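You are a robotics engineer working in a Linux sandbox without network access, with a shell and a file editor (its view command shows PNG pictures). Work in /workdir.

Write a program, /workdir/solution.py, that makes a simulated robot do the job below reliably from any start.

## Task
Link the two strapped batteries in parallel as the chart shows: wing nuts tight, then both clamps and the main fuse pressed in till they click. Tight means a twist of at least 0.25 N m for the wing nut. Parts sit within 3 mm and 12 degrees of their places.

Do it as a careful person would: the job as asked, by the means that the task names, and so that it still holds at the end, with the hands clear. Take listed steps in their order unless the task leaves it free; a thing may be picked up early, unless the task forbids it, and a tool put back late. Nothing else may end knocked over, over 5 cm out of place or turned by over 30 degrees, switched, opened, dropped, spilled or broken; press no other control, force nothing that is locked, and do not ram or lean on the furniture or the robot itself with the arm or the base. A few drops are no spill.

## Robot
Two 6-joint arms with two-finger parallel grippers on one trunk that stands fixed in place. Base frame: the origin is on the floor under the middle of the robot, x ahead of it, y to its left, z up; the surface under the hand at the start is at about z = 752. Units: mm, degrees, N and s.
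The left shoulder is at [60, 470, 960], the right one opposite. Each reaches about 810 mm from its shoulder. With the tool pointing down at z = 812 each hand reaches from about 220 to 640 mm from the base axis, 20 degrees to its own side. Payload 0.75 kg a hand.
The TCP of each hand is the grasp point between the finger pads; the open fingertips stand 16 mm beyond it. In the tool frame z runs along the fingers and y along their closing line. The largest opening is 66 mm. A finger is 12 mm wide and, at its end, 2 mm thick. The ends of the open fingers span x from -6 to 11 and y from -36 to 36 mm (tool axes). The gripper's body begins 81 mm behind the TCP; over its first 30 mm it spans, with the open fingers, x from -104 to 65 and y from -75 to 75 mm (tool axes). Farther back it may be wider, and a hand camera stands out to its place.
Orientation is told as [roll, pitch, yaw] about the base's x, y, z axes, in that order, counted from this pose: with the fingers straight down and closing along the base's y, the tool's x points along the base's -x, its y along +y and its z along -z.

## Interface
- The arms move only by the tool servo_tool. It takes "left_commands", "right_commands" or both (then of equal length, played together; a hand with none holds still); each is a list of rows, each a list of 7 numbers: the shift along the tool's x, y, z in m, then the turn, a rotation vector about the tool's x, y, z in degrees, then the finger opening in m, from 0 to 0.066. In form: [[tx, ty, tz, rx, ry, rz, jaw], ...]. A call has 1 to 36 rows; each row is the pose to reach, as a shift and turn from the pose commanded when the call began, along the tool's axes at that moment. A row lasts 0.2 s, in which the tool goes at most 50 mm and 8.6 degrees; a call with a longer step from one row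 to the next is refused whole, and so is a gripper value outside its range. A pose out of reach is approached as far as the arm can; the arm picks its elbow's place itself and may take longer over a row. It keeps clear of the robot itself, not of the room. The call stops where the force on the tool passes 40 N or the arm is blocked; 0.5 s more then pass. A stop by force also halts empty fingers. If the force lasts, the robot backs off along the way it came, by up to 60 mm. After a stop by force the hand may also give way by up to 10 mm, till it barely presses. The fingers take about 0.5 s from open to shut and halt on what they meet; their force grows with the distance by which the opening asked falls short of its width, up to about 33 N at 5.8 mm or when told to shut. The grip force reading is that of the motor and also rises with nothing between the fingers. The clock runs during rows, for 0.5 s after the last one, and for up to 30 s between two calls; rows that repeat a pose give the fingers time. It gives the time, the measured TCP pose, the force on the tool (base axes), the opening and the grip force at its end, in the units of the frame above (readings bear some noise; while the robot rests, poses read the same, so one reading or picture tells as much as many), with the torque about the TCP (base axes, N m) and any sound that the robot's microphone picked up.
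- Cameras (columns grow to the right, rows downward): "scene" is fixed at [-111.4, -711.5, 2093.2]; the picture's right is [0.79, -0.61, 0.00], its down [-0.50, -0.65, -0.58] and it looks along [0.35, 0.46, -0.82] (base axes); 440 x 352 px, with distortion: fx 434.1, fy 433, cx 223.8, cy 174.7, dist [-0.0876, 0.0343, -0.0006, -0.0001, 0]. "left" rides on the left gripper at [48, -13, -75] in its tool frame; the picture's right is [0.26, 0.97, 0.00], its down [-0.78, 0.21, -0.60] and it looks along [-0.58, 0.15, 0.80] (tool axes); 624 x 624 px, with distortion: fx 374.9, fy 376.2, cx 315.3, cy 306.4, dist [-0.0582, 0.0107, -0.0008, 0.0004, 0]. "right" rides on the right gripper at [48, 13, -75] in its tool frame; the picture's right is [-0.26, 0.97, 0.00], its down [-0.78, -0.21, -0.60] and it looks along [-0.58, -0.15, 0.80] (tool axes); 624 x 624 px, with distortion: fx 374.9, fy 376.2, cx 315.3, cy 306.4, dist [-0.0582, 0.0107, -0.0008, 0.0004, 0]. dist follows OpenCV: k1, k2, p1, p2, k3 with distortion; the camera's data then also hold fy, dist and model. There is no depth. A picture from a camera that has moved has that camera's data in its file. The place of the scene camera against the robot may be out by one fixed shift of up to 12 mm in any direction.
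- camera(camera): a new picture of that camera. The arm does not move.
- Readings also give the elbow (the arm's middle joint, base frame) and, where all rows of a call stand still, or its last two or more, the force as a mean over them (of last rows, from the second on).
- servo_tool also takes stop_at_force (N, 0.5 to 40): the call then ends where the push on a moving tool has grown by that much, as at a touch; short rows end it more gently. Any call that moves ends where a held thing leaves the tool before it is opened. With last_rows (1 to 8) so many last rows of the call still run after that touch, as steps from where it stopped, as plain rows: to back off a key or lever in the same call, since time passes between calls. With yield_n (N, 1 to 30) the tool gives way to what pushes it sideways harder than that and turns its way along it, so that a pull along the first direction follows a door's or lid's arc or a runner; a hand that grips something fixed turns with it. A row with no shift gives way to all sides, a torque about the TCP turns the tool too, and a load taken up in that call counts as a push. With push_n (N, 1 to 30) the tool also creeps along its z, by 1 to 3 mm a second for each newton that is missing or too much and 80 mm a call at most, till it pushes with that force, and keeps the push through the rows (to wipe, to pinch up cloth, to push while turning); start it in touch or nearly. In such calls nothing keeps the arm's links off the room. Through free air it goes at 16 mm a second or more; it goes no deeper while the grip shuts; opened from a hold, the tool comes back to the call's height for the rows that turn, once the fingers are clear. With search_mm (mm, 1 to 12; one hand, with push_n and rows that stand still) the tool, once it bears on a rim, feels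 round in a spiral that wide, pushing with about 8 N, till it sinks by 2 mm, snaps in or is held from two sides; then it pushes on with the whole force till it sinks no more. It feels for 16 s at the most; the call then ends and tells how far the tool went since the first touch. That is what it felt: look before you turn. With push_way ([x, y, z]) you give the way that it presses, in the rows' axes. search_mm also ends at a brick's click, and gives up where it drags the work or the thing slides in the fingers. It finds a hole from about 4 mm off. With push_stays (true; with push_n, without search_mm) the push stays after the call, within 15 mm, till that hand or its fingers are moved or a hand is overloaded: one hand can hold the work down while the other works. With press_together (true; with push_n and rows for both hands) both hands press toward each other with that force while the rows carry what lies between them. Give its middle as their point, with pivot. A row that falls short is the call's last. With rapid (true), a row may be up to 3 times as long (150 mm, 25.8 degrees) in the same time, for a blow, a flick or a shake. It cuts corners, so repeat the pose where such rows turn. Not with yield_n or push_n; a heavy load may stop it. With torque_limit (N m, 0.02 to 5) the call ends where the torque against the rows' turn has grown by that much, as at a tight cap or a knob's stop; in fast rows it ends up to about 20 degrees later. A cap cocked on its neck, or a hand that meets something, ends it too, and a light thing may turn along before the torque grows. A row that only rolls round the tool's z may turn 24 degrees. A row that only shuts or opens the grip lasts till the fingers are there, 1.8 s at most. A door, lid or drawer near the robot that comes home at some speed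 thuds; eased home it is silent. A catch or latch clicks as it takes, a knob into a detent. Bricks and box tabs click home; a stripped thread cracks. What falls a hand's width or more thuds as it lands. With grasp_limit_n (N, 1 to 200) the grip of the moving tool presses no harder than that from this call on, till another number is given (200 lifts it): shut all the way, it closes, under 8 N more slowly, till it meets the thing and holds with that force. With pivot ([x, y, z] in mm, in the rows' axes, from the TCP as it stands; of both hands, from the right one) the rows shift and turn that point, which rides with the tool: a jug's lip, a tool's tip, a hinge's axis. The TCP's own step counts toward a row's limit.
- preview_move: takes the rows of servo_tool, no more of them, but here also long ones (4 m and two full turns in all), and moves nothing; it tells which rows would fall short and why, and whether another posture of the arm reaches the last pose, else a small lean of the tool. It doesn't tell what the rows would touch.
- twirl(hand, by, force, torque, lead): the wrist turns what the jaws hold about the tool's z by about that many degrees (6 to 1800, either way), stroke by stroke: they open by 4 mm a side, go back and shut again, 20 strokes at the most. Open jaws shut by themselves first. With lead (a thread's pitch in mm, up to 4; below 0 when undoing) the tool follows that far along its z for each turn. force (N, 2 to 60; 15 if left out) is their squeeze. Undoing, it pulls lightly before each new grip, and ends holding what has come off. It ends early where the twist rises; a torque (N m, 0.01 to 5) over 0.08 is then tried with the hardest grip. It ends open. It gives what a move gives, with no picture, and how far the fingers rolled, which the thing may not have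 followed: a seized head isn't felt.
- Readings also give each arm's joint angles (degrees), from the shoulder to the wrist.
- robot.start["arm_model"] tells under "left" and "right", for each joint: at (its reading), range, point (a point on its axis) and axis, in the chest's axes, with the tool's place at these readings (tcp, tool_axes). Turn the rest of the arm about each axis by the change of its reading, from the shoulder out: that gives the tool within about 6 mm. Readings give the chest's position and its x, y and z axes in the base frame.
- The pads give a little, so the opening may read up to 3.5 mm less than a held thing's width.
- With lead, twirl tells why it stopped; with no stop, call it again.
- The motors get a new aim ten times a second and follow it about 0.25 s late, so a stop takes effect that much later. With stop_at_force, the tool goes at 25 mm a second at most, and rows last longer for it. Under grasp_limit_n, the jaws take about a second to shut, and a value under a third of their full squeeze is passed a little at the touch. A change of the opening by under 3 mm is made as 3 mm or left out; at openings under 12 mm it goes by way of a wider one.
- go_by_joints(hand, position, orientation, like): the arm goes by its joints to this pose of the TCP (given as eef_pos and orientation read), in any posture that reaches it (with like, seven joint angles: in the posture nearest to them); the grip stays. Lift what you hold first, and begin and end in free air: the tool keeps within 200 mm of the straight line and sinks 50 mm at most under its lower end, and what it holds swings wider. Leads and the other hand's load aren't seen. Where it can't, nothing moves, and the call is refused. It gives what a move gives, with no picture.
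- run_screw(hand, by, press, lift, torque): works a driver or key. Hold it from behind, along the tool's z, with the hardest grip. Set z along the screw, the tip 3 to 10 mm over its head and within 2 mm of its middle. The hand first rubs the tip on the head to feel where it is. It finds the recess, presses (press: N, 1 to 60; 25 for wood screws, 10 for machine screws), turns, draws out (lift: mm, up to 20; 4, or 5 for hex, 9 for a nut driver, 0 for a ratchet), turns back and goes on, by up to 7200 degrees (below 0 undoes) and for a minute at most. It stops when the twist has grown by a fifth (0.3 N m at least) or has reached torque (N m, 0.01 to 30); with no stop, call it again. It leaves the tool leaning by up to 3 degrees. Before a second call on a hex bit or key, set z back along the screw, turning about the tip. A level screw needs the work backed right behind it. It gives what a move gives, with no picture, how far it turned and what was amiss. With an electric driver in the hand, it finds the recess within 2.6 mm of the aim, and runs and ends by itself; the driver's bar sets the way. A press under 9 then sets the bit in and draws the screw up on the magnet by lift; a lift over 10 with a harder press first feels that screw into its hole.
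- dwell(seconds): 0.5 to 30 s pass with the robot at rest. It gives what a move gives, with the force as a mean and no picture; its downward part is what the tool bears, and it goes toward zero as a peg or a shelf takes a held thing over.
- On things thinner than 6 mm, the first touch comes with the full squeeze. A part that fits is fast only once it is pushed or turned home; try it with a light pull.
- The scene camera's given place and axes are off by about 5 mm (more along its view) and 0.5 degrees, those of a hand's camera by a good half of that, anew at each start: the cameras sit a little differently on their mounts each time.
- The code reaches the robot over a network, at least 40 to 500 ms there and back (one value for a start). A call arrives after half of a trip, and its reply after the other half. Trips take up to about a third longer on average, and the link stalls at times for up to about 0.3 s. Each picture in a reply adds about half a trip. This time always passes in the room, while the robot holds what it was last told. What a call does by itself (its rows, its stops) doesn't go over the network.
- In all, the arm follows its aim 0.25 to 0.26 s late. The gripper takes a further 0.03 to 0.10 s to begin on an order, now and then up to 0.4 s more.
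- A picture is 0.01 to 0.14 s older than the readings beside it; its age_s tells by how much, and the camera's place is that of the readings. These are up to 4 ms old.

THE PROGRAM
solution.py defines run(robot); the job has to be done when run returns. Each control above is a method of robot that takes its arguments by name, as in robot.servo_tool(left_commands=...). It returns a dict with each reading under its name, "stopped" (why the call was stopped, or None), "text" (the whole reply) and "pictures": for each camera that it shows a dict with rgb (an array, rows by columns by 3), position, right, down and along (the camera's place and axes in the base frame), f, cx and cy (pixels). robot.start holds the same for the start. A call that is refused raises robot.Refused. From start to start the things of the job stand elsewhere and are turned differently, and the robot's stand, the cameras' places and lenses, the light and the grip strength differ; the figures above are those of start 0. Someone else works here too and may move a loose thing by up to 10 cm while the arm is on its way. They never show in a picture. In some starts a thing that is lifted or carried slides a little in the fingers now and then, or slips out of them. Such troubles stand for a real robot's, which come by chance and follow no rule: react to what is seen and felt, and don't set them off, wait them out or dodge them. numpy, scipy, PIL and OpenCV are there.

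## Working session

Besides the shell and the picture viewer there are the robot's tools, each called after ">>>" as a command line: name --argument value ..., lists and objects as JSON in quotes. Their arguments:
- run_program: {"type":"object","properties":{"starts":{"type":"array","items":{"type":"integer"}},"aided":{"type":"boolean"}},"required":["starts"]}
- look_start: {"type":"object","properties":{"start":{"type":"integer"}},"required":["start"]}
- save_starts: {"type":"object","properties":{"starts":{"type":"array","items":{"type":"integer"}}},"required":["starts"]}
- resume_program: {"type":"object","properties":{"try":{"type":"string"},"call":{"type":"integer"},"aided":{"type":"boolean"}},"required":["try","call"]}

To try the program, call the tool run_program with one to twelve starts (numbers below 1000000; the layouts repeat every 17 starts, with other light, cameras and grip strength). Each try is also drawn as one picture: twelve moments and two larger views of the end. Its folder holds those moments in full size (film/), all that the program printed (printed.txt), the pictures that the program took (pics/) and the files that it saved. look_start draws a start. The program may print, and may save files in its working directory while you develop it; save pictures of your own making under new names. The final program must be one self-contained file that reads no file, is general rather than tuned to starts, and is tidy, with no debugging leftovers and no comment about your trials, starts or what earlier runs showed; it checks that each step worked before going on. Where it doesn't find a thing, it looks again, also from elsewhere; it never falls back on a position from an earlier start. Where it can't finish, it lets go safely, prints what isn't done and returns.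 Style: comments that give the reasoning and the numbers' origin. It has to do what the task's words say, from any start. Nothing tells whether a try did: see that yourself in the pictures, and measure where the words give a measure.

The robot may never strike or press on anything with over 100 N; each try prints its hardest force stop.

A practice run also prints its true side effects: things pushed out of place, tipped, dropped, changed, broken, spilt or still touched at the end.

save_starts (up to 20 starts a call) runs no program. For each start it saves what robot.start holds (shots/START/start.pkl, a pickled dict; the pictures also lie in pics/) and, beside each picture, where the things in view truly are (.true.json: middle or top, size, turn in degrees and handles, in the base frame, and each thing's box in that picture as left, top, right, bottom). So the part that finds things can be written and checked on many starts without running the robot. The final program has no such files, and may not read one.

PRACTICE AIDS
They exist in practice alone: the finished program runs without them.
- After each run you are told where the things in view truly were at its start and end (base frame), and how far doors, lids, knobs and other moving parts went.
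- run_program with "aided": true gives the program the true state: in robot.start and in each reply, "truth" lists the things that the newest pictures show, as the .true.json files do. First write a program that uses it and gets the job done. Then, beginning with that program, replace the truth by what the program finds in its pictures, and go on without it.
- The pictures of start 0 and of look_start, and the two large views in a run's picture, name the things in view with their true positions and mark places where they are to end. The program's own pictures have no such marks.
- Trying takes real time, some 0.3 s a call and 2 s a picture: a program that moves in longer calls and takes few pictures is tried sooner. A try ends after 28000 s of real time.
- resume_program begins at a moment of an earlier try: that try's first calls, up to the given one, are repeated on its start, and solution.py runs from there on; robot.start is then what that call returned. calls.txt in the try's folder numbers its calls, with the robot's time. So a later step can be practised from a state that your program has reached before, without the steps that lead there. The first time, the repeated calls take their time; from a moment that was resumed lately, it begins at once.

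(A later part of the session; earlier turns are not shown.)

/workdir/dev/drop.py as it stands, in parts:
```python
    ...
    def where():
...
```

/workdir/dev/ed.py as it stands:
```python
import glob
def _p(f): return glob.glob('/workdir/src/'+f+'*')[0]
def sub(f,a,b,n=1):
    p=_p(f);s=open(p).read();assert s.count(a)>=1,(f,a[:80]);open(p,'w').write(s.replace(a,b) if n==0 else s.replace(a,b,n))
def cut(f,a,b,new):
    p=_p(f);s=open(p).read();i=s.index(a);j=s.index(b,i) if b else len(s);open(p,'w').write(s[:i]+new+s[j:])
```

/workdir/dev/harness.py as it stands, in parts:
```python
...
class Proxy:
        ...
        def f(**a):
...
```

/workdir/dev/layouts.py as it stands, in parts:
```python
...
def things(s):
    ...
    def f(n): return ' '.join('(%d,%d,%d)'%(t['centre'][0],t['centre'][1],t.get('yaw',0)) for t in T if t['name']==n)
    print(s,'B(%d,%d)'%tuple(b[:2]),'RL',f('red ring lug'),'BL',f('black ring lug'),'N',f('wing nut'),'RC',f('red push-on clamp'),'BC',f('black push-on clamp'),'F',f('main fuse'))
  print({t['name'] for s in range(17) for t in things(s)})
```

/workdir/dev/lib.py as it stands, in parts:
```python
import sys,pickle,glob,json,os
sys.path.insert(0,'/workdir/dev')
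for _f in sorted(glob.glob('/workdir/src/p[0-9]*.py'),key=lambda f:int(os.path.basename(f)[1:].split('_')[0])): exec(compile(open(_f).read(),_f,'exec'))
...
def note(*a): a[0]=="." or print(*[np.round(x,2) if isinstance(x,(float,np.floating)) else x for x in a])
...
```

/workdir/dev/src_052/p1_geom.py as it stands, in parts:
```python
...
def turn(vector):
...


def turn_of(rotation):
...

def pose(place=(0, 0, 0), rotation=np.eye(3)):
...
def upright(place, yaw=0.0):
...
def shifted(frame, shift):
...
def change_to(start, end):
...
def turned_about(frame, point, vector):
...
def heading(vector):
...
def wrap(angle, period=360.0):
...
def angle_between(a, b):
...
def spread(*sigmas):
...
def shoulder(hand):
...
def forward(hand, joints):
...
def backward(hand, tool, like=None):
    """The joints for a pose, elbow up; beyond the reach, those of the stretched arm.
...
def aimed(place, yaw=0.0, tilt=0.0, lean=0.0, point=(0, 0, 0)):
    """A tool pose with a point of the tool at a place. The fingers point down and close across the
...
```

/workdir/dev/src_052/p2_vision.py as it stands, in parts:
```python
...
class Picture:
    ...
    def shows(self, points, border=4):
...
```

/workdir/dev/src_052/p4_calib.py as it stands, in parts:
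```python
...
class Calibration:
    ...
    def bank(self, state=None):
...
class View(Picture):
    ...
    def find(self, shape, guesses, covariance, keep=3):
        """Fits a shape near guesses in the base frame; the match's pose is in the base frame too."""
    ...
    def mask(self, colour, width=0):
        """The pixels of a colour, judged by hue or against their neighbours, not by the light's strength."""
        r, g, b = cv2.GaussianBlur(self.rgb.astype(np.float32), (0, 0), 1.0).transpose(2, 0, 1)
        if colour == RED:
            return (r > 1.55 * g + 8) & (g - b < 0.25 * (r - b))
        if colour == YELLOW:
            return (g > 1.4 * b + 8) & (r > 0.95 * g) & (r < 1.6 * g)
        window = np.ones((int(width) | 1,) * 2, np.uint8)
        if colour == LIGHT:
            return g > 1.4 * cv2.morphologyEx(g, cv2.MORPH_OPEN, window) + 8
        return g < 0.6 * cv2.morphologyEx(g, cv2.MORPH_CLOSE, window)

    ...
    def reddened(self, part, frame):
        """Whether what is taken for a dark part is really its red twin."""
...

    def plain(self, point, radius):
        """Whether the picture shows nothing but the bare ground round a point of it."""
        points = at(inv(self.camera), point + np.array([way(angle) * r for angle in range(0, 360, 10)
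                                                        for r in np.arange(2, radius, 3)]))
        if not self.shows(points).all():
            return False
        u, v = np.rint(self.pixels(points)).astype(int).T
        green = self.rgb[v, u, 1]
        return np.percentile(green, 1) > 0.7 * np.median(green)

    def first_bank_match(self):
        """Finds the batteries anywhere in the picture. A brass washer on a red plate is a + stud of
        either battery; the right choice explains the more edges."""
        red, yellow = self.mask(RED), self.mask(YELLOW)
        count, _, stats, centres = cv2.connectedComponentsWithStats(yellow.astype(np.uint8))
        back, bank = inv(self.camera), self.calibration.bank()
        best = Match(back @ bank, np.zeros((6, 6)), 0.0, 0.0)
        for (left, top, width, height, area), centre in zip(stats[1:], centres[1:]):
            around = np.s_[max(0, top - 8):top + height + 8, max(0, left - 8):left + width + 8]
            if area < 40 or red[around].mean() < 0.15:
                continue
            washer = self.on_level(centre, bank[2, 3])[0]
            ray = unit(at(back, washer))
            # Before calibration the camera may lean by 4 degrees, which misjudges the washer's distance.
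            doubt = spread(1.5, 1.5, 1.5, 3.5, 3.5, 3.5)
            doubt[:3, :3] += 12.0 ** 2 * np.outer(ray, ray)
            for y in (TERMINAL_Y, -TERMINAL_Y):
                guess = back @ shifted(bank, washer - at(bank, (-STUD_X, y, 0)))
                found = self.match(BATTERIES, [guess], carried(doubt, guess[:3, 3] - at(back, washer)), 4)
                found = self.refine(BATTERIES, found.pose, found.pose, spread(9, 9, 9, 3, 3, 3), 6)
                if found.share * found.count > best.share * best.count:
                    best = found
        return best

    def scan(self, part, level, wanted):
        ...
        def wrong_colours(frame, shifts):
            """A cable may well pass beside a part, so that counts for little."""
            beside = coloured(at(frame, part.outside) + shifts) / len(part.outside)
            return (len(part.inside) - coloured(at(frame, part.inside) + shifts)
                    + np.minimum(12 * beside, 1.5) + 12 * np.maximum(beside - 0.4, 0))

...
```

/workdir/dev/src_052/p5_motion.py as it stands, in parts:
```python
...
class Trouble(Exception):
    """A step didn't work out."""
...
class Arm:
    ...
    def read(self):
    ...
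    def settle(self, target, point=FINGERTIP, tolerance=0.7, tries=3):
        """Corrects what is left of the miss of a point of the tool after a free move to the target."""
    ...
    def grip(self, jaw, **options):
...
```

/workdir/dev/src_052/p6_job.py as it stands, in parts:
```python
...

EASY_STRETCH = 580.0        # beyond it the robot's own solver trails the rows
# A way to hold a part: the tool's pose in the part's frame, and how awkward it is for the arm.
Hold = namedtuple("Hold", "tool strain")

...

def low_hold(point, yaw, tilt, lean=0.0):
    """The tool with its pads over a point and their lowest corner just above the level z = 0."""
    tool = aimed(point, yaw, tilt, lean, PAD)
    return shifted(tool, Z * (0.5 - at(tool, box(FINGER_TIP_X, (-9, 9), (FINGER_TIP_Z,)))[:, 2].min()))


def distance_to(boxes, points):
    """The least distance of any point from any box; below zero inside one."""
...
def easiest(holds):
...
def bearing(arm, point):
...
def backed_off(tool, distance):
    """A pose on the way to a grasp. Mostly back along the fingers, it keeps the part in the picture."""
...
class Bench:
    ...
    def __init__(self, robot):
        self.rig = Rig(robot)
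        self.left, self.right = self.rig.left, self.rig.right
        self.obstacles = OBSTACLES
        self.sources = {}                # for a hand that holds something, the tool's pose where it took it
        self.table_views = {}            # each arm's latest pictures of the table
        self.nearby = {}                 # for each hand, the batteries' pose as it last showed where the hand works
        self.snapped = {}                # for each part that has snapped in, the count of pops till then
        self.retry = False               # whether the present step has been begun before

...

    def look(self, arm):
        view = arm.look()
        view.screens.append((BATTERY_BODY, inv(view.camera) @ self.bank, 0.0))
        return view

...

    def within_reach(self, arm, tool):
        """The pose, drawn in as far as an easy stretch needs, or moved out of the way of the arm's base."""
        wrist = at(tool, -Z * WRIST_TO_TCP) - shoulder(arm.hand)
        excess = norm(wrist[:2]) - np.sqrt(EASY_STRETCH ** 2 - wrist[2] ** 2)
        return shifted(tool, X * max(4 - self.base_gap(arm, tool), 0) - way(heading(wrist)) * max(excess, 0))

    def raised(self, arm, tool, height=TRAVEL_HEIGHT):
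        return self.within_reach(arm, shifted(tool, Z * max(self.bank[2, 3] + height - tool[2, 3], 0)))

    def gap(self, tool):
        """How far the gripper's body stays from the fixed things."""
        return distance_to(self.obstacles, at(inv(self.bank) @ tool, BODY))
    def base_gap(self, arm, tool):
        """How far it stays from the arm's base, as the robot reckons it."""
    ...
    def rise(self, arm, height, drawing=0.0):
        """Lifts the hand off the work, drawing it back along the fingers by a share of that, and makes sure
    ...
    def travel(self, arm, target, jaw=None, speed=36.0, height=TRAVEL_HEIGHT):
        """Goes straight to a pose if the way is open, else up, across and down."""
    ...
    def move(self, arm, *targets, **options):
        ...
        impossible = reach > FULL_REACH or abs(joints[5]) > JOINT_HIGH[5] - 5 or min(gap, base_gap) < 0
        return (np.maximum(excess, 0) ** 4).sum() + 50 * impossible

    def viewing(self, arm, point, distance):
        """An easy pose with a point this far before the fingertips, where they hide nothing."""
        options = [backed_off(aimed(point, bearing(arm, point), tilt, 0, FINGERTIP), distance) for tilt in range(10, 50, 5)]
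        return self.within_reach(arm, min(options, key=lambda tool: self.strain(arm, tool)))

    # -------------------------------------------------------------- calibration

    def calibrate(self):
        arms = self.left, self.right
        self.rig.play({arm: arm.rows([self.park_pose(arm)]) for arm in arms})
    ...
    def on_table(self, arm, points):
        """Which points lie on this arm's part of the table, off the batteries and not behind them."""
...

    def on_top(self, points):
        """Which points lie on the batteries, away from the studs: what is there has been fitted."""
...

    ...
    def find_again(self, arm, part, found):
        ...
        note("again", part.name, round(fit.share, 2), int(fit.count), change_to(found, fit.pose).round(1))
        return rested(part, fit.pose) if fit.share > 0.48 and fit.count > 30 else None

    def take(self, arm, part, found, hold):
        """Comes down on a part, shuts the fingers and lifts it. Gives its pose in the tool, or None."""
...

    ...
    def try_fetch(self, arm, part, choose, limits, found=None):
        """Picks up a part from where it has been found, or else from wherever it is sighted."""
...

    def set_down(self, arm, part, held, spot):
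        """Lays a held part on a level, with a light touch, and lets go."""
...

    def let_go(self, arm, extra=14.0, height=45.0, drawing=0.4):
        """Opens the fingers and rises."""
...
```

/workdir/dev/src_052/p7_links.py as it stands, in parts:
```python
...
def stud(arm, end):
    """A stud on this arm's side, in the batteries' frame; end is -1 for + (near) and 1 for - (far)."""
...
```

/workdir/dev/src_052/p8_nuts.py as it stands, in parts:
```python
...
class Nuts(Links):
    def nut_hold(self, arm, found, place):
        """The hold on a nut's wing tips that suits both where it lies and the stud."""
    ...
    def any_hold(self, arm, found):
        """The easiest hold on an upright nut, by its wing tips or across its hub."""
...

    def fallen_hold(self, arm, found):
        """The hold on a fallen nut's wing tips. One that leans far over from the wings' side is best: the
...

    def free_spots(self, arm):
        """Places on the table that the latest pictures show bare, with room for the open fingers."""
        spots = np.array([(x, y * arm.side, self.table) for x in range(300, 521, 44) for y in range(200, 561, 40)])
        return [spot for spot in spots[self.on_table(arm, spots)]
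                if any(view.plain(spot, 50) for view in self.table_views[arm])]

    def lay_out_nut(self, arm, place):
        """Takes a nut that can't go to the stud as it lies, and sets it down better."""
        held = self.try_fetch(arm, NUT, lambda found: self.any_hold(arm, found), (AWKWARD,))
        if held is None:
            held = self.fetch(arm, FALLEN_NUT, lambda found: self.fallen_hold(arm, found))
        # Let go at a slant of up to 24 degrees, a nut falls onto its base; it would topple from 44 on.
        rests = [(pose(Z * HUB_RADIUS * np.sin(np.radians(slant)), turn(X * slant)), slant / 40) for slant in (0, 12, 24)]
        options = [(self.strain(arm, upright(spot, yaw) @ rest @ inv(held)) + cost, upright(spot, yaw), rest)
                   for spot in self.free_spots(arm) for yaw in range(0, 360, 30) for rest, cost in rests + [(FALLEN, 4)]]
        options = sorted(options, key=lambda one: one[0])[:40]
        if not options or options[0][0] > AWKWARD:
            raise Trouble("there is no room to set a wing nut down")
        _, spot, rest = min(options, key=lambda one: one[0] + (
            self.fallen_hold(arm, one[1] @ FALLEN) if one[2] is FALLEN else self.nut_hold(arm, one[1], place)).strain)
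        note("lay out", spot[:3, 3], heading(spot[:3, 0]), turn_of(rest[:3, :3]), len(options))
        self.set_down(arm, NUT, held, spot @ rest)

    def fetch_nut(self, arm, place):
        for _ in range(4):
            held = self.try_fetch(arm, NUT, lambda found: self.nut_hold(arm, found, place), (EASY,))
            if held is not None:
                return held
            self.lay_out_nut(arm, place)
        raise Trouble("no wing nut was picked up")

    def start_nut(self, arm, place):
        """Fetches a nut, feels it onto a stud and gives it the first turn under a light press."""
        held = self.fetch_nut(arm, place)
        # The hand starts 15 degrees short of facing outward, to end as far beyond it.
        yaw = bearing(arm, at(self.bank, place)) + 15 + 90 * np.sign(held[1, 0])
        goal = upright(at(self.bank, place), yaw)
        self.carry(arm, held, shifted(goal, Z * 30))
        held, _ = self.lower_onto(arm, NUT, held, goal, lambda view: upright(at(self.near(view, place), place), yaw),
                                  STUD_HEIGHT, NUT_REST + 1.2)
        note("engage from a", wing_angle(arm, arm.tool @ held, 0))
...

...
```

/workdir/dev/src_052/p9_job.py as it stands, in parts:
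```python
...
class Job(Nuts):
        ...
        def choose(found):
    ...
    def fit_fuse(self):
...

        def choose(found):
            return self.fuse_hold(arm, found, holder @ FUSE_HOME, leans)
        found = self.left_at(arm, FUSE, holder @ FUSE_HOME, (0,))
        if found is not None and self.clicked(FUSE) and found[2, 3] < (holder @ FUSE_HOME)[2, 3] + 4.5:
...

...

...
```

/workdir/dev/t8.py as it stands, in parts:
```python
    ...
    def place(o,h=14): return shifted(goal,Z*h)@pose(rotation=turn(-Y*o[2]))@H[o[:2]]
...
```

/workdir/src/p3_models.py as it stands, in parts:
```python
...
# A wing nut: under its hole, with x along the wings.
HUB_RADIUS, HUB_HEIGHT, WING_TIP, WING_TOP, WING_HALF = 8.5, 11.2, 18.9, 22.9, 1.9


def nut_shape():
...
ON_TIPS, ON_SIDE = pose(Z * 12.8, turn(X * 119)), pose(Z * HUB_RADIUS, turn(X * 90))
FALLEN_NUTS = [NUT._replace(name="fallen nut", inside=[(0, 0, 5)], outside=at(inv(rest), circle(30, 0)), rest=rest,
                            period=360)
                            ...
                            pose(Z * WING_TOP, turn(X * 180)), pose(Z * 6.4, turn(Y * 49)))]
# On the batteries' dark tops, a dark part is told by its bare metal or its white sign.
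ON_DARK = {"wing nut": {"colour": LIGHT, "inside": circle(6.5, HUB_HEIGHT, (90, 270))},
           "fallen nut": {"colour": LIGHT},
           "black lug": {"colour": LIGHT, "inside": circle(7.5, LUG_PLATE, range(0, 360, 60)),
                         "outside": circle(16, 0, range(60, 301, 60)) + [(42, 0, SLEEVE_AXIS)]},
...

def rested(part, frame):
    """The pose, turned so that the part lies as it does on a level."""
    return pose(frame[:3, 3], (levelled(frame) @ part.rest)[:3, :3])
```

View /workdir/view/a.png

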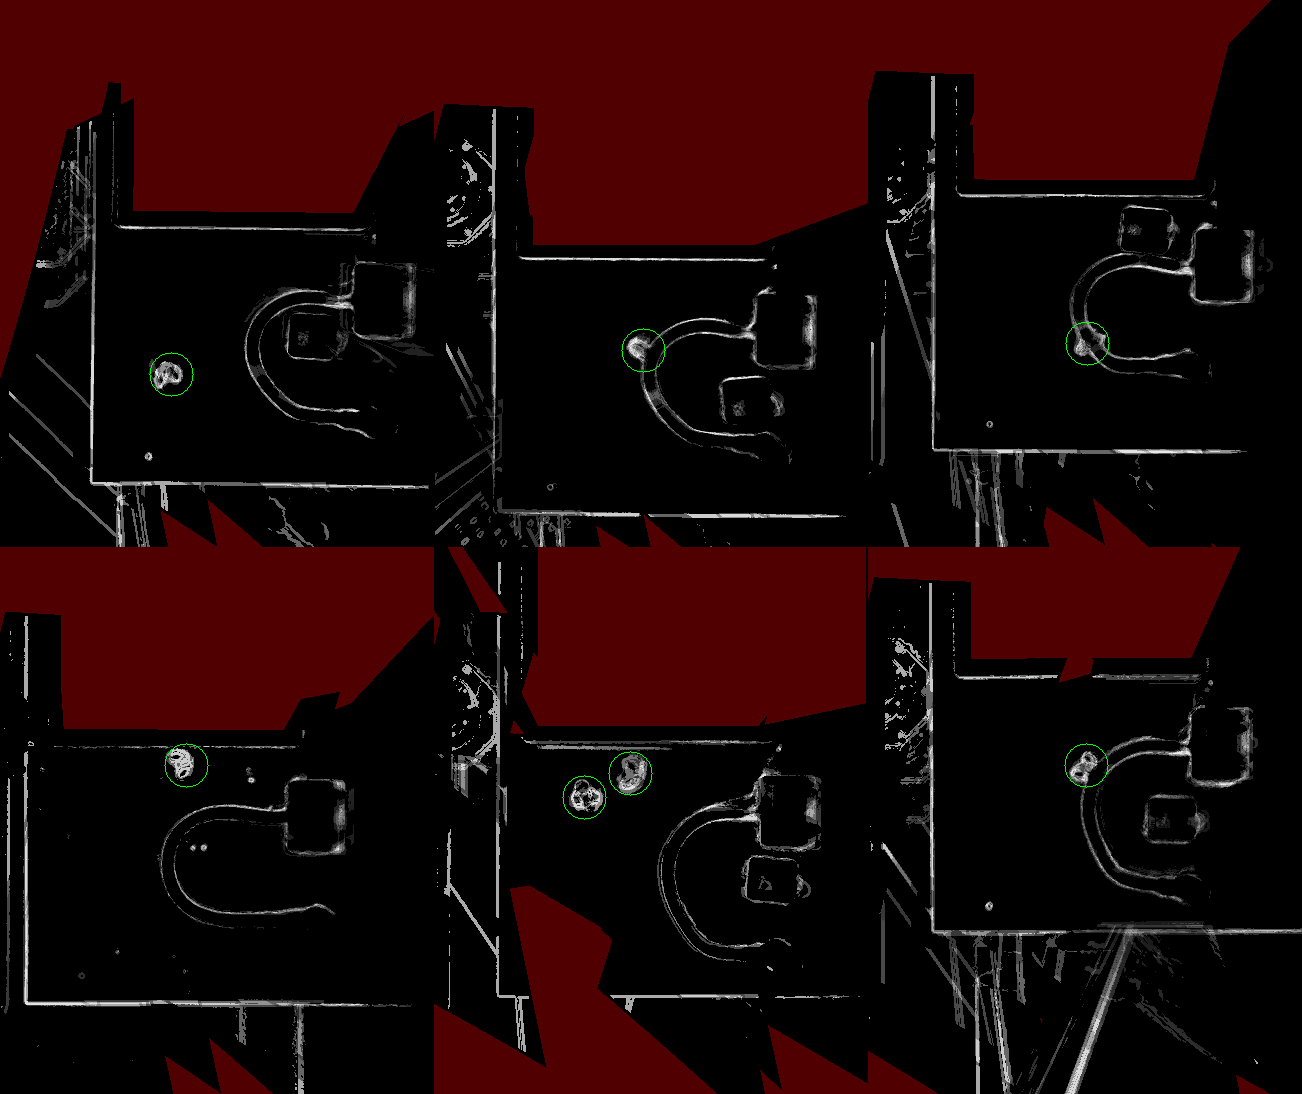

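```bash
cd /workdir; cat > /tmp/e2.py <<'E'
import sys; sys.path.insert(0,'/workdir/dev')
from ed import *
cut('p3','FALLEN_NUTS = [','# On the batteries\' dark tops','''LYING_NUTS = [NUT._replace(colour=ANY, inside=[NUT_MIDDLE], outside=np.zeros((0, 3)), rest=rest, period=360)
              for rest in (pose(), ON_TIPS, *(ON_SIDE @ upright(0 * Z, roll) for roll in (0, 17, -17)),
                           pose(Z * WING_TOP, turn(X * 180)), pose(Z * 6.4, turn(Y * 49)))]
''')
sub('p3','''           "fallen nut": {"colour": LIGHT},
''','')
sub('p3','WING_HALF = 8.5, 11.2, 18.9, 22.9, 1.9\n','WING_HALF = 8.5, 11.2, 18.9, 22.9, 1.9\nNUT_MIDDLE = Z * WING_TOP / 2\n')
cut('p3','\n\ndef rested(',None,'''

def rested(frame, like):
    """The pose, turned so that it stands to the level as another does."""
    return pose(frame[:3, 3], turn(Z * (heading(frame[:3, 0]) - heading(like[:3, 0]))) @ like[:3, :3])
''')
sub('p4','''        if colour == RED:
            return (r >''','''        if colour == ANY:
            return g >= 0
        if colour == RED:
            return (r >''')
sub('p4','/ len(part.outside)','/ max(len(part.outside), 1)')
cut('p4','    def plain(','    def first_bank_match','')
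s=open('/workdir/src/p4_calib.py').read()
s+='''

def disc(radius):
    return cv2.getStructuringElement(cv2.MORPH_ELLIPSE, (2 * radius + 1,) * 2)


class Overhead:
    """What some pictures show on a level, mapped from above: where it is taken by something black or
    coloured (or wasn't seen), and where it is rough with the edges of something grey."""
    CORNER, STEP, SIZE = np.array([150, -760]), 1.5, (434, 1014)

    def __init__(self, views, level, wanted):
        self.grid = np.dstack([np.dstack(np.indices(self.SIZE)) * self.STEP + self.CORNER, np.full(self.SIZE, level + 7)])
        inside = wanted(self.grid.reshape(-1, 3))
        count, taken, rough = np.zeros((3, *self.SIZE), np.float32)
        for view in views:
            points, seen = at(inv(view.camera), self.grid.reshape(-1, 3)), inside.copy()
            seen[inside] = view.shows(points[inside])
            seen = seen.reshape(self.SIZE)
            if not seen.any():
                continue
            pixels = view.pixels(points).reshape(*self.SIZE, 2).astype(np.float32)
            logs = np.log(cv2.remap(cv2.GaussianBlur(view.rgb.astype(np.float32), (0, 0), 0.8), pixels, None, 1) + 10)
            r, g, b = (logs - np.median(logs[seen], axis=0)).transpose(2, 0, 1)
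            black = (g < cv2.morphologyEx(g, cv2.MORPH_CLOSE, disc(14)) - 0.55) | (g < -1)
            solid = cv2.morphologyEx(black.astype(np.uint8), cv2.MORPH_OPEN, disc(2)) | (abs(r - b) > 0.25)
            count, taken = count + seen, taken + seen * solid
            rough += (np.hypot(*np.gradient(g)) > 0.05) & (cv2.dilate(solid | ~seen, disc(3)) == 0)
        self.taken, self.rough = np.where(count > 0, taken / np.maximum(count, 1), 1), rough / (count + 0.5)

    def cells(self, points):
        return tuple(np.clip((points[:, :2] - self.CORNER) // self.STEP, 0, np.array(self.SIZE) - 1).astype(int).T)

    def bare(self, points):
        """Which points have nothing within 45 mm."""
        return cv2.blur(self.taken + self.rough, (60, 60))[self.cells(points)] < 0.02

    def specks(self):
        """Rough patches of a wing nut's size, each with its merit. Thin lines are the edges of larger things."""
        rough = cv2.morphologyEx(cv2.GaussianBlur(self.rough, (0, 0), 1.5), cv2.MORPH_OPEN, disc(4))
        merit = cv2.GaussianBlur(rough, (0, 0), 7) - 1.5 * cv2.GaussianBlur(rough, (0, 0), 22)
        peaks = (merit == cv2.dilate(merit, disc(15))) & (merit > 0.02)
        return list(zip(merit[peaks], self.grid[peaks]))
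'''
open('/workdir/src/p4_calib.py','w').write(s)

# ---- bench
sub('p6','''def low_hold(point, yaw, tilt, lean=0.0):
    """The tool with its pads over a point and their lowest corner just above the level z = 0."""
    tool = aimed(point, yaw, tilt, lean, PAD)
    return shifted(tool, Z * (0.5 - at(tool, box(FINGER_TIP_X, (-9, 9), (FINGER_TIP_Z,)))[:, 2].min()))
''','''def fingertips(jaw):
    return box(FINGER_TIP_X, np.outer((-1, 1), (jaw / 2, jaw / 2 + 3)).ravel(), (FINGER_TIP_Z,))


def low_hold(point, yaw, tilt, lean=0.0, jaw=12.0):
    """The tool with its pads over a point and their lowest corner just above that point's level."""
    tool = aimed(point, yaw, tilt, lean, PAD)
    return shifted(tool, Z * (point[2] + 0.5 - at(tool, fingertips(jaw))[:, 2].min()))
''')
sub('p6','''        self.table_views = {}            # each arm's latest pictures of the table
''','''        self.views = {}                  # each arm's latest pictures of the table (True) and of the batteries (False)
''')
sub('p6','''    def look(self, arm):''','''    def ground(self, point):
        """The point under another, on the table or on the batteries."""
        return np.r_[point[:2], self.table if point[2] < self.table + 90 else self.bank[2, 3] - 1.5]

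    def look(self, arm):''')
cut('p6','    def within_reach(','    def raised(','''    def within_reach(self, arm, tool):
        """The pose with no more bend of the wrist than that has, drawn in as far as an easy stretch needs,
        or moved out of the way of the arm's base."""
        joints = backward(arm.hand, tool)
        if joints[4] > MOST_BEND:
            tool = pose(tool[:3, 3], forward(arm.hand, np.r_[joints[:4], MOST_BEND, joints[5]])[:3, :3])
        wrist = at(tool, -Z * WRIST_TO_TCP) - shoulder(arm.hand)
        excess = norm(wrist[:2]) - np.sqrt(EASY_STRETCH ** 2 - wrist[2] ** 2)
        return shifted(tool, X * max(4 - self.base_gap(arm, tool), 0) - way(heading(wrist)) * max(excess, 0))

''')
sub('p6',"EASY_STRETCH = 580.0        # beyond it the robot's own solver trails the rows\n","EASY_STRETCH = 580.0        # beyond it the robot's own solver trails the rows\nMOST_BEND = JOINT_HIGH[4] - 8\n")
cut('p6','    def viewing(','    # -------------------------------------------------------------- calibration','''    def low_strain(self, arm, tool, jaw, overhead):
        """The strain of a grasp down on a level, where the open fingers need room too."""
        tips = at(tool, fingertips(jaw))
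        return (self.strain(arm, tool) + 50 * (distance_to(self.obstacles, at(inv(self.bank), tips)) < 0)
                + (10 * overhead.taken[overhead.cells(tips)].mean() if overhead else 0))

    def viewing(self, arm, point, distance):
        """An easy pose with a point this far before the fingertips, where they hide nothing."""
        options = [(backed_off(aimed(point, bearing(arm, point) + swing, tilt, 0, FINGERTIP), distance), abs(swing) / 30)
                   for tilt in range(10, 50, 5) for swing in (0, -30, 30)]
        return self.within_reach(arm, min(options, key=lambda one: self.strain(arm, one[0]) + one[1])[0])

''')
cut('p6','    def on_top(','    def take(','''    def on_top(self, points, clear=0.0):
        """Which points lie over the batteries, this far clear of the studs."""
        x, y, _ = abs(at(inv(self.bank), points)).T
        return (x < 190) & (y < 210) & (np.hypot(x - STUD_X, y - TERMINAL_Y) >= clear)

    def overhead(self, arm, table, views=None):
        """The map of the table or of the batteries' top, by default from the latest search."""
        views = views or self.views.get((arm, table), [])
        if table:
            return Overhead(views, self.table, lambda points: self.on_table(arm, points))
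        return Overhead(views, self.bank[2, 3], lambda points: self.on_top(points, WING_TIP + 4))

    def viewpoints(self, arm):
        """Places to look from, each with whether it is for the table. The open fingers hide two wedges of
        each picture, so they overlap. A part is on the batteries only if it has fallen there."""
        middle = (self.bank[1, 3] + (186 + 660) * arm.side) / 2
        for x, aside, z, tilt in ((340, -50, 1040, -15), (400, -130, 1030, -15), (340, 40, 1040, -15),
                                  (520, -20, 1000, 0), (520, -110, 1000, 0), (270, -130, 1030, -20)):
            yield self.within_reach(arm, aimed(np.array([x, middle + aside * arm.side, z]), 0, tilt)), True
        for x, y in ((-140, 160), (30, 160), (30, 50), (-140, 50)) if self.retry else ():
            point = at(self.bank, (x, y * arm.side, 115))
            yield self.within_reach(arm, aimed(point, bearing(arm, point))), False

    def scan(self, arm, view, part, table):
        """Fits of a part in a picture of the table or of the batteries' top."""
        if table:
            # The fuse lies 8 mm higher on its rest. What has fallen may lie on something.
            level, wanted = self.table + 5 * (part is FUSE), lambda points: self.on_table(arm, points)
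        else:
            # A nut on a stud has been fitted.
            level, wanted = self.bank[2, 3] - 1.5, lambda points: self.on_top(points, 12 * (part is NUT))
        shown = part._replace(**({} if table else ON_DARK.get(part.name, {})))
        fits = [fit for height in ((0, 14) if self.retry and part is not NUT else (0,))
                for fit in view.scan(shown, level + height, wanted)]
        note("scan", part.name, [(round(fit.share, 2), fit.pose[:3, 3].round()) for fit in sorted(fits, key=lambda fit: -fit.share)[:3]])
        return [fit for fit in fits if fit.share > 0.4 and not view.reddened(part, fit.pose)]

    def sightings(self, arm, part, choose, limits):
        """Poses at which the part seems to lie, looking from one place after another, in one round for
        each limit of strain."""
        for limit in limits:
            doubtful, blocked, tried = [], [], []
            for viewpoint, table in self.viewpoints(arm):
                self.travel(arm, viewpoint, jaw=66)
                view = self.look(arm)
                self.views[arm, table] = self.views.get((arm, table), [])[-5 if table else -3:] + [view]
                fits = [fit._replace(pose=rested(fit.pose, part.rest)) for fit in self.scan(arm, view, part, table)]
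                for strain, fit in sorted(((choose(fit.pose).strain, fit) for fit in fits),
                                          key=lambda one: one[0] - 4 * one[1].share):
                    if strain >= limit:
                        blocked.append(fit)
                    elif fit.share < 0.52:
                        doubtful.append(fit)
                    elif sum(norm(fit.pose[:3, 3] - place) < 20 for place in tried) < 2:
                        tried.append(fit.pose[:3, 3])
                        yield fit.pose
            for fit in sorted(doubtful, key=lambda fit: -fit.share)[:3]:
                yield fit.pose
            if part is FUSE and blocked:                # it has rolled up to something
                found = self.move_clear(arm, part, max(blocked, key=lambda fit: fit.share).pose, 0 * Z, 90)
                yield from [] if found is None else [rested(found, part.rest)]

    def find_again(self, arm, part, found):
        """The part's pose from close by, or None: it may have been moved since it was seen."""
        view = self.look(arm)
        fit = view.find(part.shape, [found], spread(4, 4, 3.5, 1.5, 1.5, 5), 4)
        note("again", part.name, round(fit.share, 2), int(fit.count), change_to(found, fit.pose).round(1))
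        if self.retry and fit.share < 0.62:
            # What has fallen may lie askew on something.
            guesses = [turned_about(shifted(found, Z * height), found[:3, 3], found[:3, 1] * slope)
                       for height in (0, 10) for slope in (0, -12, 12)]
            askew = view.find(part.shape, guesses, spread(5, 5, 5, 6, 6, 6), 4)
            note("askew", round(askew.share, 2), int(askew.count), change_to(found, askew.pose).round(1))
            if askew.share > max(fit.share + 0.06, 0.48) and askew.count > 30:
                return askew.pose
        return rested(fit.pose, found) if fit.share > 0.48 and fit.count > 30 else None

''')
sub('p6','''    def set_down(self''','''    def free_spots(self, arm):
        """Places on the table that the latest search shows bare, with room for the open fingers."""
        spots = np.array([(x, y * arm.side, self.table) for x in range(300, 521, 44) for y in range(200, 561, 40)])
        spots = spots[self.overhead(arm, True).bare(spots)]
        if not len(spots):
            raise Trouble("there is no room to set a part down")
        return spots

    def move_clear(self, arm, part, found, middle, step, overhead=None):
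        """Takes a part that lies too near something, or oddly, in any way that the hand fits (turned in these
        steps against the part), and lays it in the open. Gives about where it is then, or None."""
        def hold(yaw, tilt):
            tool = low_hold(self.ground(at(found, middle)), heading(found[:3, 0]) + yaw, tilt, 0, 66)
            return Hold(tool, self.low_strain(arm, tool, 66, overhead) + (wrap(yaw, 90) / 30) ** 2 + (tilt / 80) ** 2)
        grasp, strain = easiest(hold(yaw, tilt) for yaw in range(0, 360, step) for tilt in range(-20, 51, 10))
        note("move clear", strain, backward(arm.hand, grasp))
        if strain > AWKWARD:
            return None
        self.travel(arm, self.within_reach(arm, backed_off(grasp, 45)), 66)
        closer = self.find_again(arm, part, found)
        if closer is not None:
            grasp = shifted(grasp, (at(closer, middle) - at(found, middle)) * [1, 1, 0])
        self.move(arm, shifted(grasp, Z * 20), speed=12)
        arm.settle(shifted(grasp, Z * 20), tolerance=1.5)
        arm.go(grasp, speed=7, stop_at_force=15)
        arm.grip(0)
        self.sources[arm] = grasp = arm.tool
        note("blind", arm.opening, arm.force)
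        if arm.opening < 2:
            self.let_go(arm, 30)
            return found
        # The spot has to leave the hand room, whichever way the part comes to lie.
        spot = min(self.free_spots(arm), key=lambda spot: sum(
            self.strain(arm, low_hold(spot, yaw, tilt)) for yaw, tilt in ((0, 30), (0, -20), (70, 0), (-70, 0))))
        point = self.ground(at(found, middle))
        laid = min((turned_about(shifted(grasp, spot - point), spot, Z * yaw) for yaw in range(0, 360, 20)),
                   key=lambda tool: self.strain(arm, tool) + norm(change_to(grasp, tool)[3:]) / 200)
        self.rise(arm, 40, 0.4)
        self.travel(arm, shifted(laid, Z * 40), speed=20, height=CARRY_HEIGHT)
        arm.go(shifted(laid, Z * 2), speed=8, stop_at_force=15)
        self.let_go(arm)
        return laid @ inv(grasp) @ found

    def set_down(self''')

# ---- nuts
cut('p8','    def fallen_hold(','    def start_nut(','''    def fallen_hold(self, arm, found, overhead=None):
        """The hold on a fallen nut's wing tips. One that leans far over from the wings' side is best: the
        hand can then swing to the other side, by up to 50 or 32 degrees, and so stand the nut up."""
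        slope = np.degrees(np.arcsin(found[2, 0]))

        def hold(side, tilt):
            tool = low_hold(self.ground(at(found, Z * 17)), heading(found[:3, 0]) + 90 * side, tilt,
                            -0.4 * slope * side, NUT_JAW)
            up = found[:3, 2] @ tool[:3, :3]
            needed = np.degrees(np.arctan2(-up[0], -up[2]))
            return Hold(inv(found) @ tool, self.low_strain(arm, tool, NUT_JAW, overhead) + 50 * (abs(slope) > 28)
                        + max(needed - 50, -32 - needed, 0) / 25 + (tilt / 150) ** 2)
        return easiest(hold(side, tilt) for side in (1, -1) for tilt in range(-36, 51, 6))

    def lying_nut(self, arm, point):
        """Looks closely at a place. Gives the pose of a nut there, however it lies, or None; and the picture."""
        self.travel(arm, self.viewing(arm, point, 60), 66)
        view = self.look(arm)
        fits = [fit._replace(pose=rested(fit.pose, part.rest)) for part in LYING_NUTS for fit in view.scan(
            part, self.ground(point)[2], lambda points: norm((points - point)[:, :2], axis=1) < 26)]
        best = max(fits, key=lambda fit: fit.share * fit.count ** 0.25, default=None)
        note("lying", point, best and (round(best.share, 2), int(best.count), round(angle_between(best.pose[:3, 2], Z)), at(best.pose, NUT_MIDDLE)))
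        return best.pose if best is not None and best.share > 0.45 else None, view

    def turn_nut(self, arm, found, hold, place):
        """Takes a nut and sets it down in the open, as nearly upright as the hand can turn it.
        Gives its pose then, or None if it wasn't taken."""
        self.travel(arm, self.within_reach(arm, backed_off(found @ hold, 60)), NUT_JAW)
        held = self.take(arm, NUT, found, hold)
        if held is None:
            return None
        # Let go at a slant, a nut falls onto its base; it would topple from 44 degrees on.
        rests = [(pose(Z * HUB_RADIUS * np.sin(np.radians(slant)), turn(X * slant)), (slant / 24) ** 2)
                 for slant in (0, 12, 24, 32)] + [(ON_SIDE, 5), (ON_TIPS, 6)]
        options = [(self.strain(arm, upright(spot, yaw) @ rest @ inv(held)) + cost, upright(spot, yaw), rest)
                   for spot in self.free_spots(arm) for yaw in range(0, 360, 30) for rest, cost in rests]
        strain, spot, rest = min(sorted(options, key=lambda one: one[0])[:40], key=lambda one: one[0] + (
            self.nut_hold(arm, one[1], place) if one[2][2, 2] > 0.5 else self.fallen_hold(arm, one[1] @ one[2])).strain)
        note("lay out", strain, spot[:3, 3], heading(spot[:3, 0]), turn_of(rest[:3, :3]), len(options))
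        self.set_down(arm, NUT, held, spot @ rest)
        return spot @ rest

    def lay_out_nut(self, arm, place):
        """Finds a nut that has fallen over or lies awkwardly, and sets it down anew till it can go to a stud.
        Gives its pose then."""
        specks = [speck for table in (True, False) for speck in self.overhead(arm, table).specks()]
        for _, point in sorted(specks, key=lambda speck: -speck[0])[:5]:
            failed = False
            for _ in range(6):
                found, view = self.lying_nut(arm, point)
                if found is None:
                    break
                stands, overhead = found[2, 2] > 0.9, self.overhead(arm, point[2] < self.table + 90, [view])
                if stands and self.nut_hold(arm, found, place).strain < EASY:
                    return found
                hold = self.any_hold(arm, found) if stands else self.fallen_hold(arm, found, overhead)
                if failed or hold.strain > AWKWARD / 2:
                    laid = self.move_clear(arm, NUT, found, NUT_MIDDLE, 15, overhead)
                else:
                    laid = self.turn_nut(arm, found, hold.tool, place)
                if laid is None and failed:
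                    break
                failed, point = laid is None, at(found if laid is None else laid, NUT_MIDDLE)
        raise Trouble("no wing nut was found that can be picked up")

    def fetch_nut(self, arm, place):
        found = None
        for _ in range(3):
            held = self.try_fetch(arm, NUT, lambda found: self.nut_hold(arm, found, place), (EASY,), found)
            if held is not None:
                return held
            found = self.lay_out_nut(arm, place)
        raise Trouble("no wing nut was picked up")

''')
sub('p9','return rested(part, fit.pose) if fit.share > 0.48','return rested(fit.pose, part.rest) if fit.share > 0.48')
sub('p9','holder @ FUSE_HOME, (0,))','holder @ FUSE_HOME, range(-30, 31, 15))')
E
python /tmp/e2.py; grep -n "rested(\|table_views\|plain(\|FALLEN" src/*; grep -n "^ANY\|ANY," src/p2* | head -5; sed -n '/def box/,/^$/p' src/p2*; python -c "
import sys; sys.path.insert(0,'dev')
from lib import *
print(fingertips(48).shape)"
```

```text
src/p3_models.py:162:def rested(frame, like):
src/p6_job.py:317:                fits = [fit._replace(pose=rested(fit.pose, part.rest)) for fit in self.scan(arm, view, part, table)]
src/p6_job.py:331:                yield from [] if found is None else [rested(found, part.rest)]
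src/p6_job.py:346:        return rested(fit.pose, found) if fit.share > 0.48 and fit.count > 30 else None
src/p8_nuts.py:61:        fits = [fit._replace(pose=rested(fit.pose, part.rest)) for part in LYING_NUTS for fit in view.scan(
src/p9_job.py:51:        return rested(fit.pose, part.rest) if fit.share > 0.48 and fit.count > 30 else None
7:ANY, LIGHT, DARK, RED, YELLOW, BLUE, UNRED, UNYELLOW, HIDDEN = range(9)
43:    def rim(self, centre, face, radius, outline, crease=ANY, wall=1, step=None, arc=(0, 360)):
74:    def block(self, corners, outline, crease=ANY, step=None, keep=None):
def box(xs, ys, zs):
    return np.array([(x, y, z) for x in xs for y in ys for z in zs], float)

(8, 3)
```

```bash
cd /workdir; python - <<'E'
import sys; sys.path.insert(0,'/workdir/dev')
from ed import *
sub('p6','''                    if strain >= limit:
                        blocked.append(fit)
''','''                    if strain >= limit:
                        blocked += [fit] * (fit.share > 0.55)
''')
E
cat > /tmp/t4.py <<'E'
import sys; sys.path.insert(0,'/workdir/dev')
from harness import *
import time
for run,a,b in (('052_start123',775,800),('052_start127',428,452),('052_start131',440,470),('052_start135',325,350),('052_start132',1600,1625),('052_start130',610,670),('052_start122',600,700)):
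  V=list(views(run,set(range(a,b))));j=V[-1].job;arm=getattr(j,V[-1].hand);V=[v for v in V if v.hand==arm.hand];T={}
  for v in V:
    v.screens.append((BATTERY_BODY, inv(v.camera) @ j.bank, 0.0))
    for t in v.truth:
        if t['name']=='wing nut' and t['centre'][2]<800: T[tuple(np.round(t['centre'],-1))]=t
  t0=time.time();o=j.overhead(arm,True,[v for v in V if v.tool[2,3]>980][:6]);sp=sorted(o.specks(),key=lambda s:-s[0])
  spots = np.array([(x, y * arm.side, j.table) for x in range(300, 521, 44) for y in range(200, 561, 40)])
  print(run,[t.get('tilt') for t in T.values()],[(round(float(m),2),int(min(norm(p[:2]-t['centre'][:2]) for t in T.values()))) for m,p in sp[:5]],'free',o.bare(spots).sum(),round(time.time()-t0,1))
  for v in V:
    for t in T.values():
      if norm(v.camera[:3,3]-t['centre'])<215 and v.shows(at(inv(v.camera),[t['centre']]),40)[0]:
        t0=time.time();point=np.array(t['centre'])+[4,-3,0]
        fits=[(round(f.share,2),k,int(f.count),int(norm(at(f.pose,NUT_MIDDLE)-t['centre'])),int(wrap(heading(f.pose[:3,0])-t['yaw'],180))) for k,part in enumerate(LYING_NUTS) for f in v.scan(part,j.table,lambda points: norm((points - point)[:, :2], axis=1) < 26)]
        print('   ',v.n,t['tilt'],sorted(fits,key=lambda f:-f[0]*f[2]**.25)[:3],round(time.time()-t0,1))
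E
python /tmp/t4.py
```

```text
052_start123 [90] [(0.21, 11), (0.14, 373), (0.1, 280), (0.07, 199), (0.07, 336)] free 21 0.8
052_start127 [49] [(0.22, 11), (0.14, 251), (0.1, 156), (0.1, 301), (0.08, 311)] free 16 0.9
    444 49 [(0.46, 6, 80, 7, -12), (0.45, 5, 54, 2, -38), (0.38, 6, 63, 19, 48)] 5.7
052_start131 [152] [(0.15, 183), (0.13, 269), (0.13, 12), (0.08, 327), (0.08, 330)] free 31 1.0
    447 152 [(0.4, 6, 69, 5, -12), (0.37, 0, 71, 25, 56), (0.38, 6, 62, 7, -75)] 7.0
052_start135 [118, 0] [(0.25, 7), (0.11, 243), (0.08, 260), (0.07, 398), (0.06, 521)] free 25 0.9
052_start132 [90, 180, 118] [(0.17, 12), (0.14, 17), (0.14, 278), (0.13, 193), (0.11, 160)] free 12 0.7
    1621 180 [(0.65, 5, 81, 4, 1), (0.35, 1, 61, 4, 0), (0.33, 1, 58, 5, 0)] 8.9
    1621 118 [(0.7, 1, 89, 5, 0), (0.39, 2, 52, 11, 0), (0.39, 5, 48, 8, 38)] 6.5
    1624 180 [(0.72, 5, 91, 3, 0), (0.39, 1, 47, 9, 67), (0.39, 1, 47, 10, 68)] 8.3
    1624 118 [(0.71, 1, 91, 5, 0), (0.44, 1, 51, 9, 19), (0.41, 4, 49, 21, -18)] 6.5
052_start130 [90] [(0.15, 239), (0.15, 6), (0.11, 147), (0.09, 478), (0.07, 412)] free 24 0.8
    663 90 [(0.7, 3, 112, 3, -1), (0.66, 2, 108, 2, 0), (0.53, 1, 67, 3, 1)] 6.7
052_start122 [118, 0] [(0.27, 7), (0.09, 293), (0.06, 382), (0.06, 411), (0.06, 310)] free 23 0.8
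    642 118 [(0.72, 1, 97, 8, 0), (0.44, 6, 41, 27, -25), (0.42, 1, 41, 21, 11)] 6.5
    679 118 [(0.69, 1, 80, 9, 0), (0.4, 4, 52, 15, 0), (0.41, 2, 43, 22, -23)] 7.5
```

```bash
cd /workdir; python - <<'E'
import sys; sys.path.insert(0,'/workdir/dev')
from ed import *
cut('p8','    def lying_nut(','    def turn_nut(','''    def lying_nut(self, arm, point):
        """Looks closely at a place. Gives the best fit of a nut there, however it lies, and the picture."""
        self.travel(arm, self.viewing(arm, point, 60), 66)
        view = self.look(arm)
        fits = [fit._replace(pose=rested(fit.pose, part.rest)) for part in LYING_NUTS for fit in view.scan(
            part, self.ground(point)[2], lambda points: norm((points - point)[:, :2], axis=1) < 26)]
        best = max(fits, key=lambda fit: fit.share * fit.count ** 0.25, default=Match(pose(point), None, 0.0, 0.0))
        note("lying", point, round(best.share, 2), int(best.count), round(angle_between(best.pose[:3, 2], Z)), at(best.pose, NUT_MIDDLE))
        return best, view

''')
cut('p8','    def lay_out_nut(','    def fetch_nut(','''    def lay_out_nut(self, arm, place):
        """Finds a nut that has fallen over or lies awkwardly, and sets it down anew till it can go to a stud.
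        Gives its pose then. One that leans on something fits poorly, and is just taken into the open."""
        specks = [speck for table in (True, False) for speck in self.overhead(arm, table).specks()]
        looks, failed = [], False
        for _, point in sorted(specks, key=lambda speck: -speck[0])[:5]:
            if not any(fit.share > 0.55 for fit, _ in looks):
                looks.append(self.lying_nut(arm, point))
        for _ in range(7 if looks else 0):
            fit, view = max(looks, key=lambda look: look[0].share)
            found, stands = fit.pose, fit.pose[2, 2] > 0.9
            if fit.share < 0.36:
                break
            if stands and fit.share > 0.55 and self.nut_hold(arm, found, place).strain < EASY:
                return found
            overhead = self.overhead(arm, found[2, 3] < self.table + 90, [view])
            hold = self.any_hold(arm, found) if stands else self.fallen_hold(arm, found, overhead)
            if failed or fit.share < 0.55 or hold.strain > AWKWARD / 2:
                laid = self.move_clear(arm, NUT, found, NUT_MIDDLE, 15, overhead)
            else:
                laid = self.turn_nut(arm, found, hold.tool, place)
            if laid is None and failed:
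                break
            failed, looks = laid is None, [self.lying_nut(arm, at(found if laid is None else laid, NUT_MIDDLE))]
        raise Trouble("no wing nut was found that can be picked up")

''')
E
cat > /tmp/t5.py <<'E'
import sys; sys.path.insert(0,'/workdir/dev')
from harness import *
import time,builtins
part=CLAMPS[DARK]
for run,a,b in (('052_start119',615,680),('052_start123',1655,1720),('052_start132',2940,3060),('052_start120',1230,1330)):
  print(run);last=None
  for v in views(run,set(range(a,b))):
    j=v.job;arm=getattr(j,v.hand);v.screens.append((BATTERY_BODY, inv(v.camera) @ j.bank, 0.0))
    T=[t for t in v.truth if t['name']=='black push-on clamp']
    if not T or T[0]['centre'][2]>850: continue
    t=T[0];d=norm(v.camera[:3,3]-t['centre'])
    if not v.shows(at(inv(v.camera),[t['centre']]),20)[0]: continue
    if d>230:
        out=[]
        for h in (0,14):
            F=v.scan(part,j.table+h,lambda p:j.on_table(arm,p));G=[f for f in F if norm(at(f.pose,[14,0,12])[:2]-t['centre'][:2])<30]
            out.append((round(G[0].share,2) if G else None,round(max([f.share for f in F if not any(f is g for g in G)]+[0]),2)))
            if G and G[0].share>.4: last=rested(G[0].pose,part.rest)
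        print('  ',v.n,int(d),t['centre'][2],t['tilt'],out)
    elif last is not None:
        found=last
        fit = v.find(part.shape, [found], spread(4, 4, 3.5, 1.5, 1.5, 5), 4)
        guesses = [turned_about(shifted(found, Z * height), found[:3, 3], found[:3, 1] * slope) for height in (0, 10) for slope in (0, -12, 12)]
        a=v.find(part.shape, guesses, spread(5, 5, 5, 6, 6, 6), 4)
        print('   close',v.n,int(d),round(fit.share,2),round(a.share,2),int(a.count),round(angle_between(a.pose[:3,2],Z)),(at(a.pose,[14,0,12])-t['centre']).round())
E
python /tmp/t5.py 2>&1 | cut -c1-150
```

```text
052_start119
   620 457 772.0 12 [(0.23, 0.32), (0.26, 0.29)]
   623 426 772.0 12 [(0.27, 0.25), (0.37, 0.24)]
   626 451 772.0 12 [(0.16, 0.3), (0.15, 0.16)]
   629 326 772.0 12 [(0.2, 0.25), (0.34, 0.19)]
   632 344 772.0 12 [(0.39, 0.22), (0.42, 0.2)]
   635 504 772.0 12 [(0.27, 0.29), (0.35, 0.28)]
   650 459 772.0 12 [(0.25, 0.29), (0.29, 0.27)]
   653 426 772.0 12 [(0.26, 0.29), (0.32, 0.27)]
   656 450 772.0 12 [(0.21, 0.22), (0.08, 0.3)]
   659 322 772.0 12 [(0.3, 0.1), (0.27, 0.22)]
   662 344 772.0 12 [(0.37, 0.22), (0.43, 0.04)]
   665 504 772.0 12 [(0.3, 0.24), (0.37, 0.26)]
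052_start123
   1659 522 757.0 11 [(0.1, 0.36), (None, 0.35)]
   1662 483 757.0 11 [(None, 0.34), (None, 0.33)]
   1665 524 757.0 11 [(None, 0.26), (0.22, 0.32)]
   1668 378 757.0 11 [(0.08, 0.32), (None, 0.29)]
   1671 392 757.0 11 [(0.16, 0.34), (0.15, 0.31)]
   1674 571 757.0 11 [(None, 0.26), (None, 0.31)]
   1689 523 757.0 11 [(0.25, 0.32), (None, 0.32)]
   1692 483 757.0 11 [(0.09, 0.28), (None, 0.28)]
   1695 522 757.0 11 [(0.04, 0.31), (None, 0.23)]
   1698 379 757.0 11 [(0.28, 0.19), (0.25, 0.26)]
   1701 391 757.0 11 [(0.23, 0.34), (0.2, 0.33)]
   1704 568 757.0 11 [(0.1, 0.29), (None, 0.32)]
052_start132
   2981 485 762.0 15 [(0.31, 0.39), (0.28, 0.31)]
   2984 459 762.0 15 [(0.29, 0.37), (0.47, 0.32)]
   2987 480 762.0 15 [(0.26, 0.3), (0.31, 0.25)]
   2990 349 762.0 15 [(0.27, 0.27), (0.24, 0.28)]
   2993 372 762.0 15 [(0.21, 0.28), (0.22, 0.29)]
   2996 543 762.0 15 [(0.31, 0.33), (0.4, 0.3)]
   3011 483 762.0 15 [(0.33, 0.31), (0.38, 0.28)]
   3014 458 762.0 15 [(0.27, 0.31), (0.43, 0.31)]
   3017 481 762.0 15 [(0.34, 0.28), (0.3, 0.27)]
   3020 350 762.0 15 [(0.38, 0.31), (0.24, 0.26)]
   3023 376 762.0 15 [(0.17, 0.24), (0.23, 0.28)]
   3026 542 762.0 15 [(0.29, 0.27), (0.34, 0.37)]
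   3047 490 762.0 15 [(0.3, 0.29), (0.51, 0.31)]
   3050 457 762.0 15 [(0.32, 0.36), (0.42, 0.32)]
   3053 480 762.0 15 [(0.31, 0.39), (0.24, 0.35)]
   3056 348 762.0 15 [(0.22, 0.27), (0.27, 0.18)]
   3059 372 762.0 15 [(0.16, 0.27), (0.34, 0.34)]
052_start120
```

```bash
cd /workdir; cat > /tmp/t2.py <<'E'
import sys; sys.path.insert(0,'/workdir/dev')
from harness import *
rows=[]
for run,a,b in (('052_start119',615,640),('052_start123',1655,1680),('052_start132',2975,3000),('052_start120',1230,1470)):
  row=[]
  for v in views(run,set(range(a,b))):
    T=[t for t in (v.truth or []) if t['name']=='black push-on clamp' and t['centre'][2]<850]
    for t in T:
        p=at(inv(v.camera),[t['centre']])
        if not v.shows(p,30)[0]: continue
        u,w=v.pixels(p)[0];h=int(90*375/p[0,2])
        im=cv2.getRectSubPix(np.ascontiguousarray(v.rgb),(2*h,2*h),(float(u),float(w)))
        im=cv2.resize(im,(240,240),interpolation=cv2.INTER_CUBIC)[::-1,::-1].copy()
        cv2.putText(im,f"{v.n} t{t['tilt']}",(2,12),0,.4,(255,255,0));row.append(im)
  row=(row+[np.zeros((240,240,3),np.uint8)]*5)[:5];rows.append(np.hstack(row))
cv2.imwrite('/workdir/view/a.png',np.vstack(rows)[...,::-1])
E
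python /tmp/t2.py
```

```text
(no output)
```

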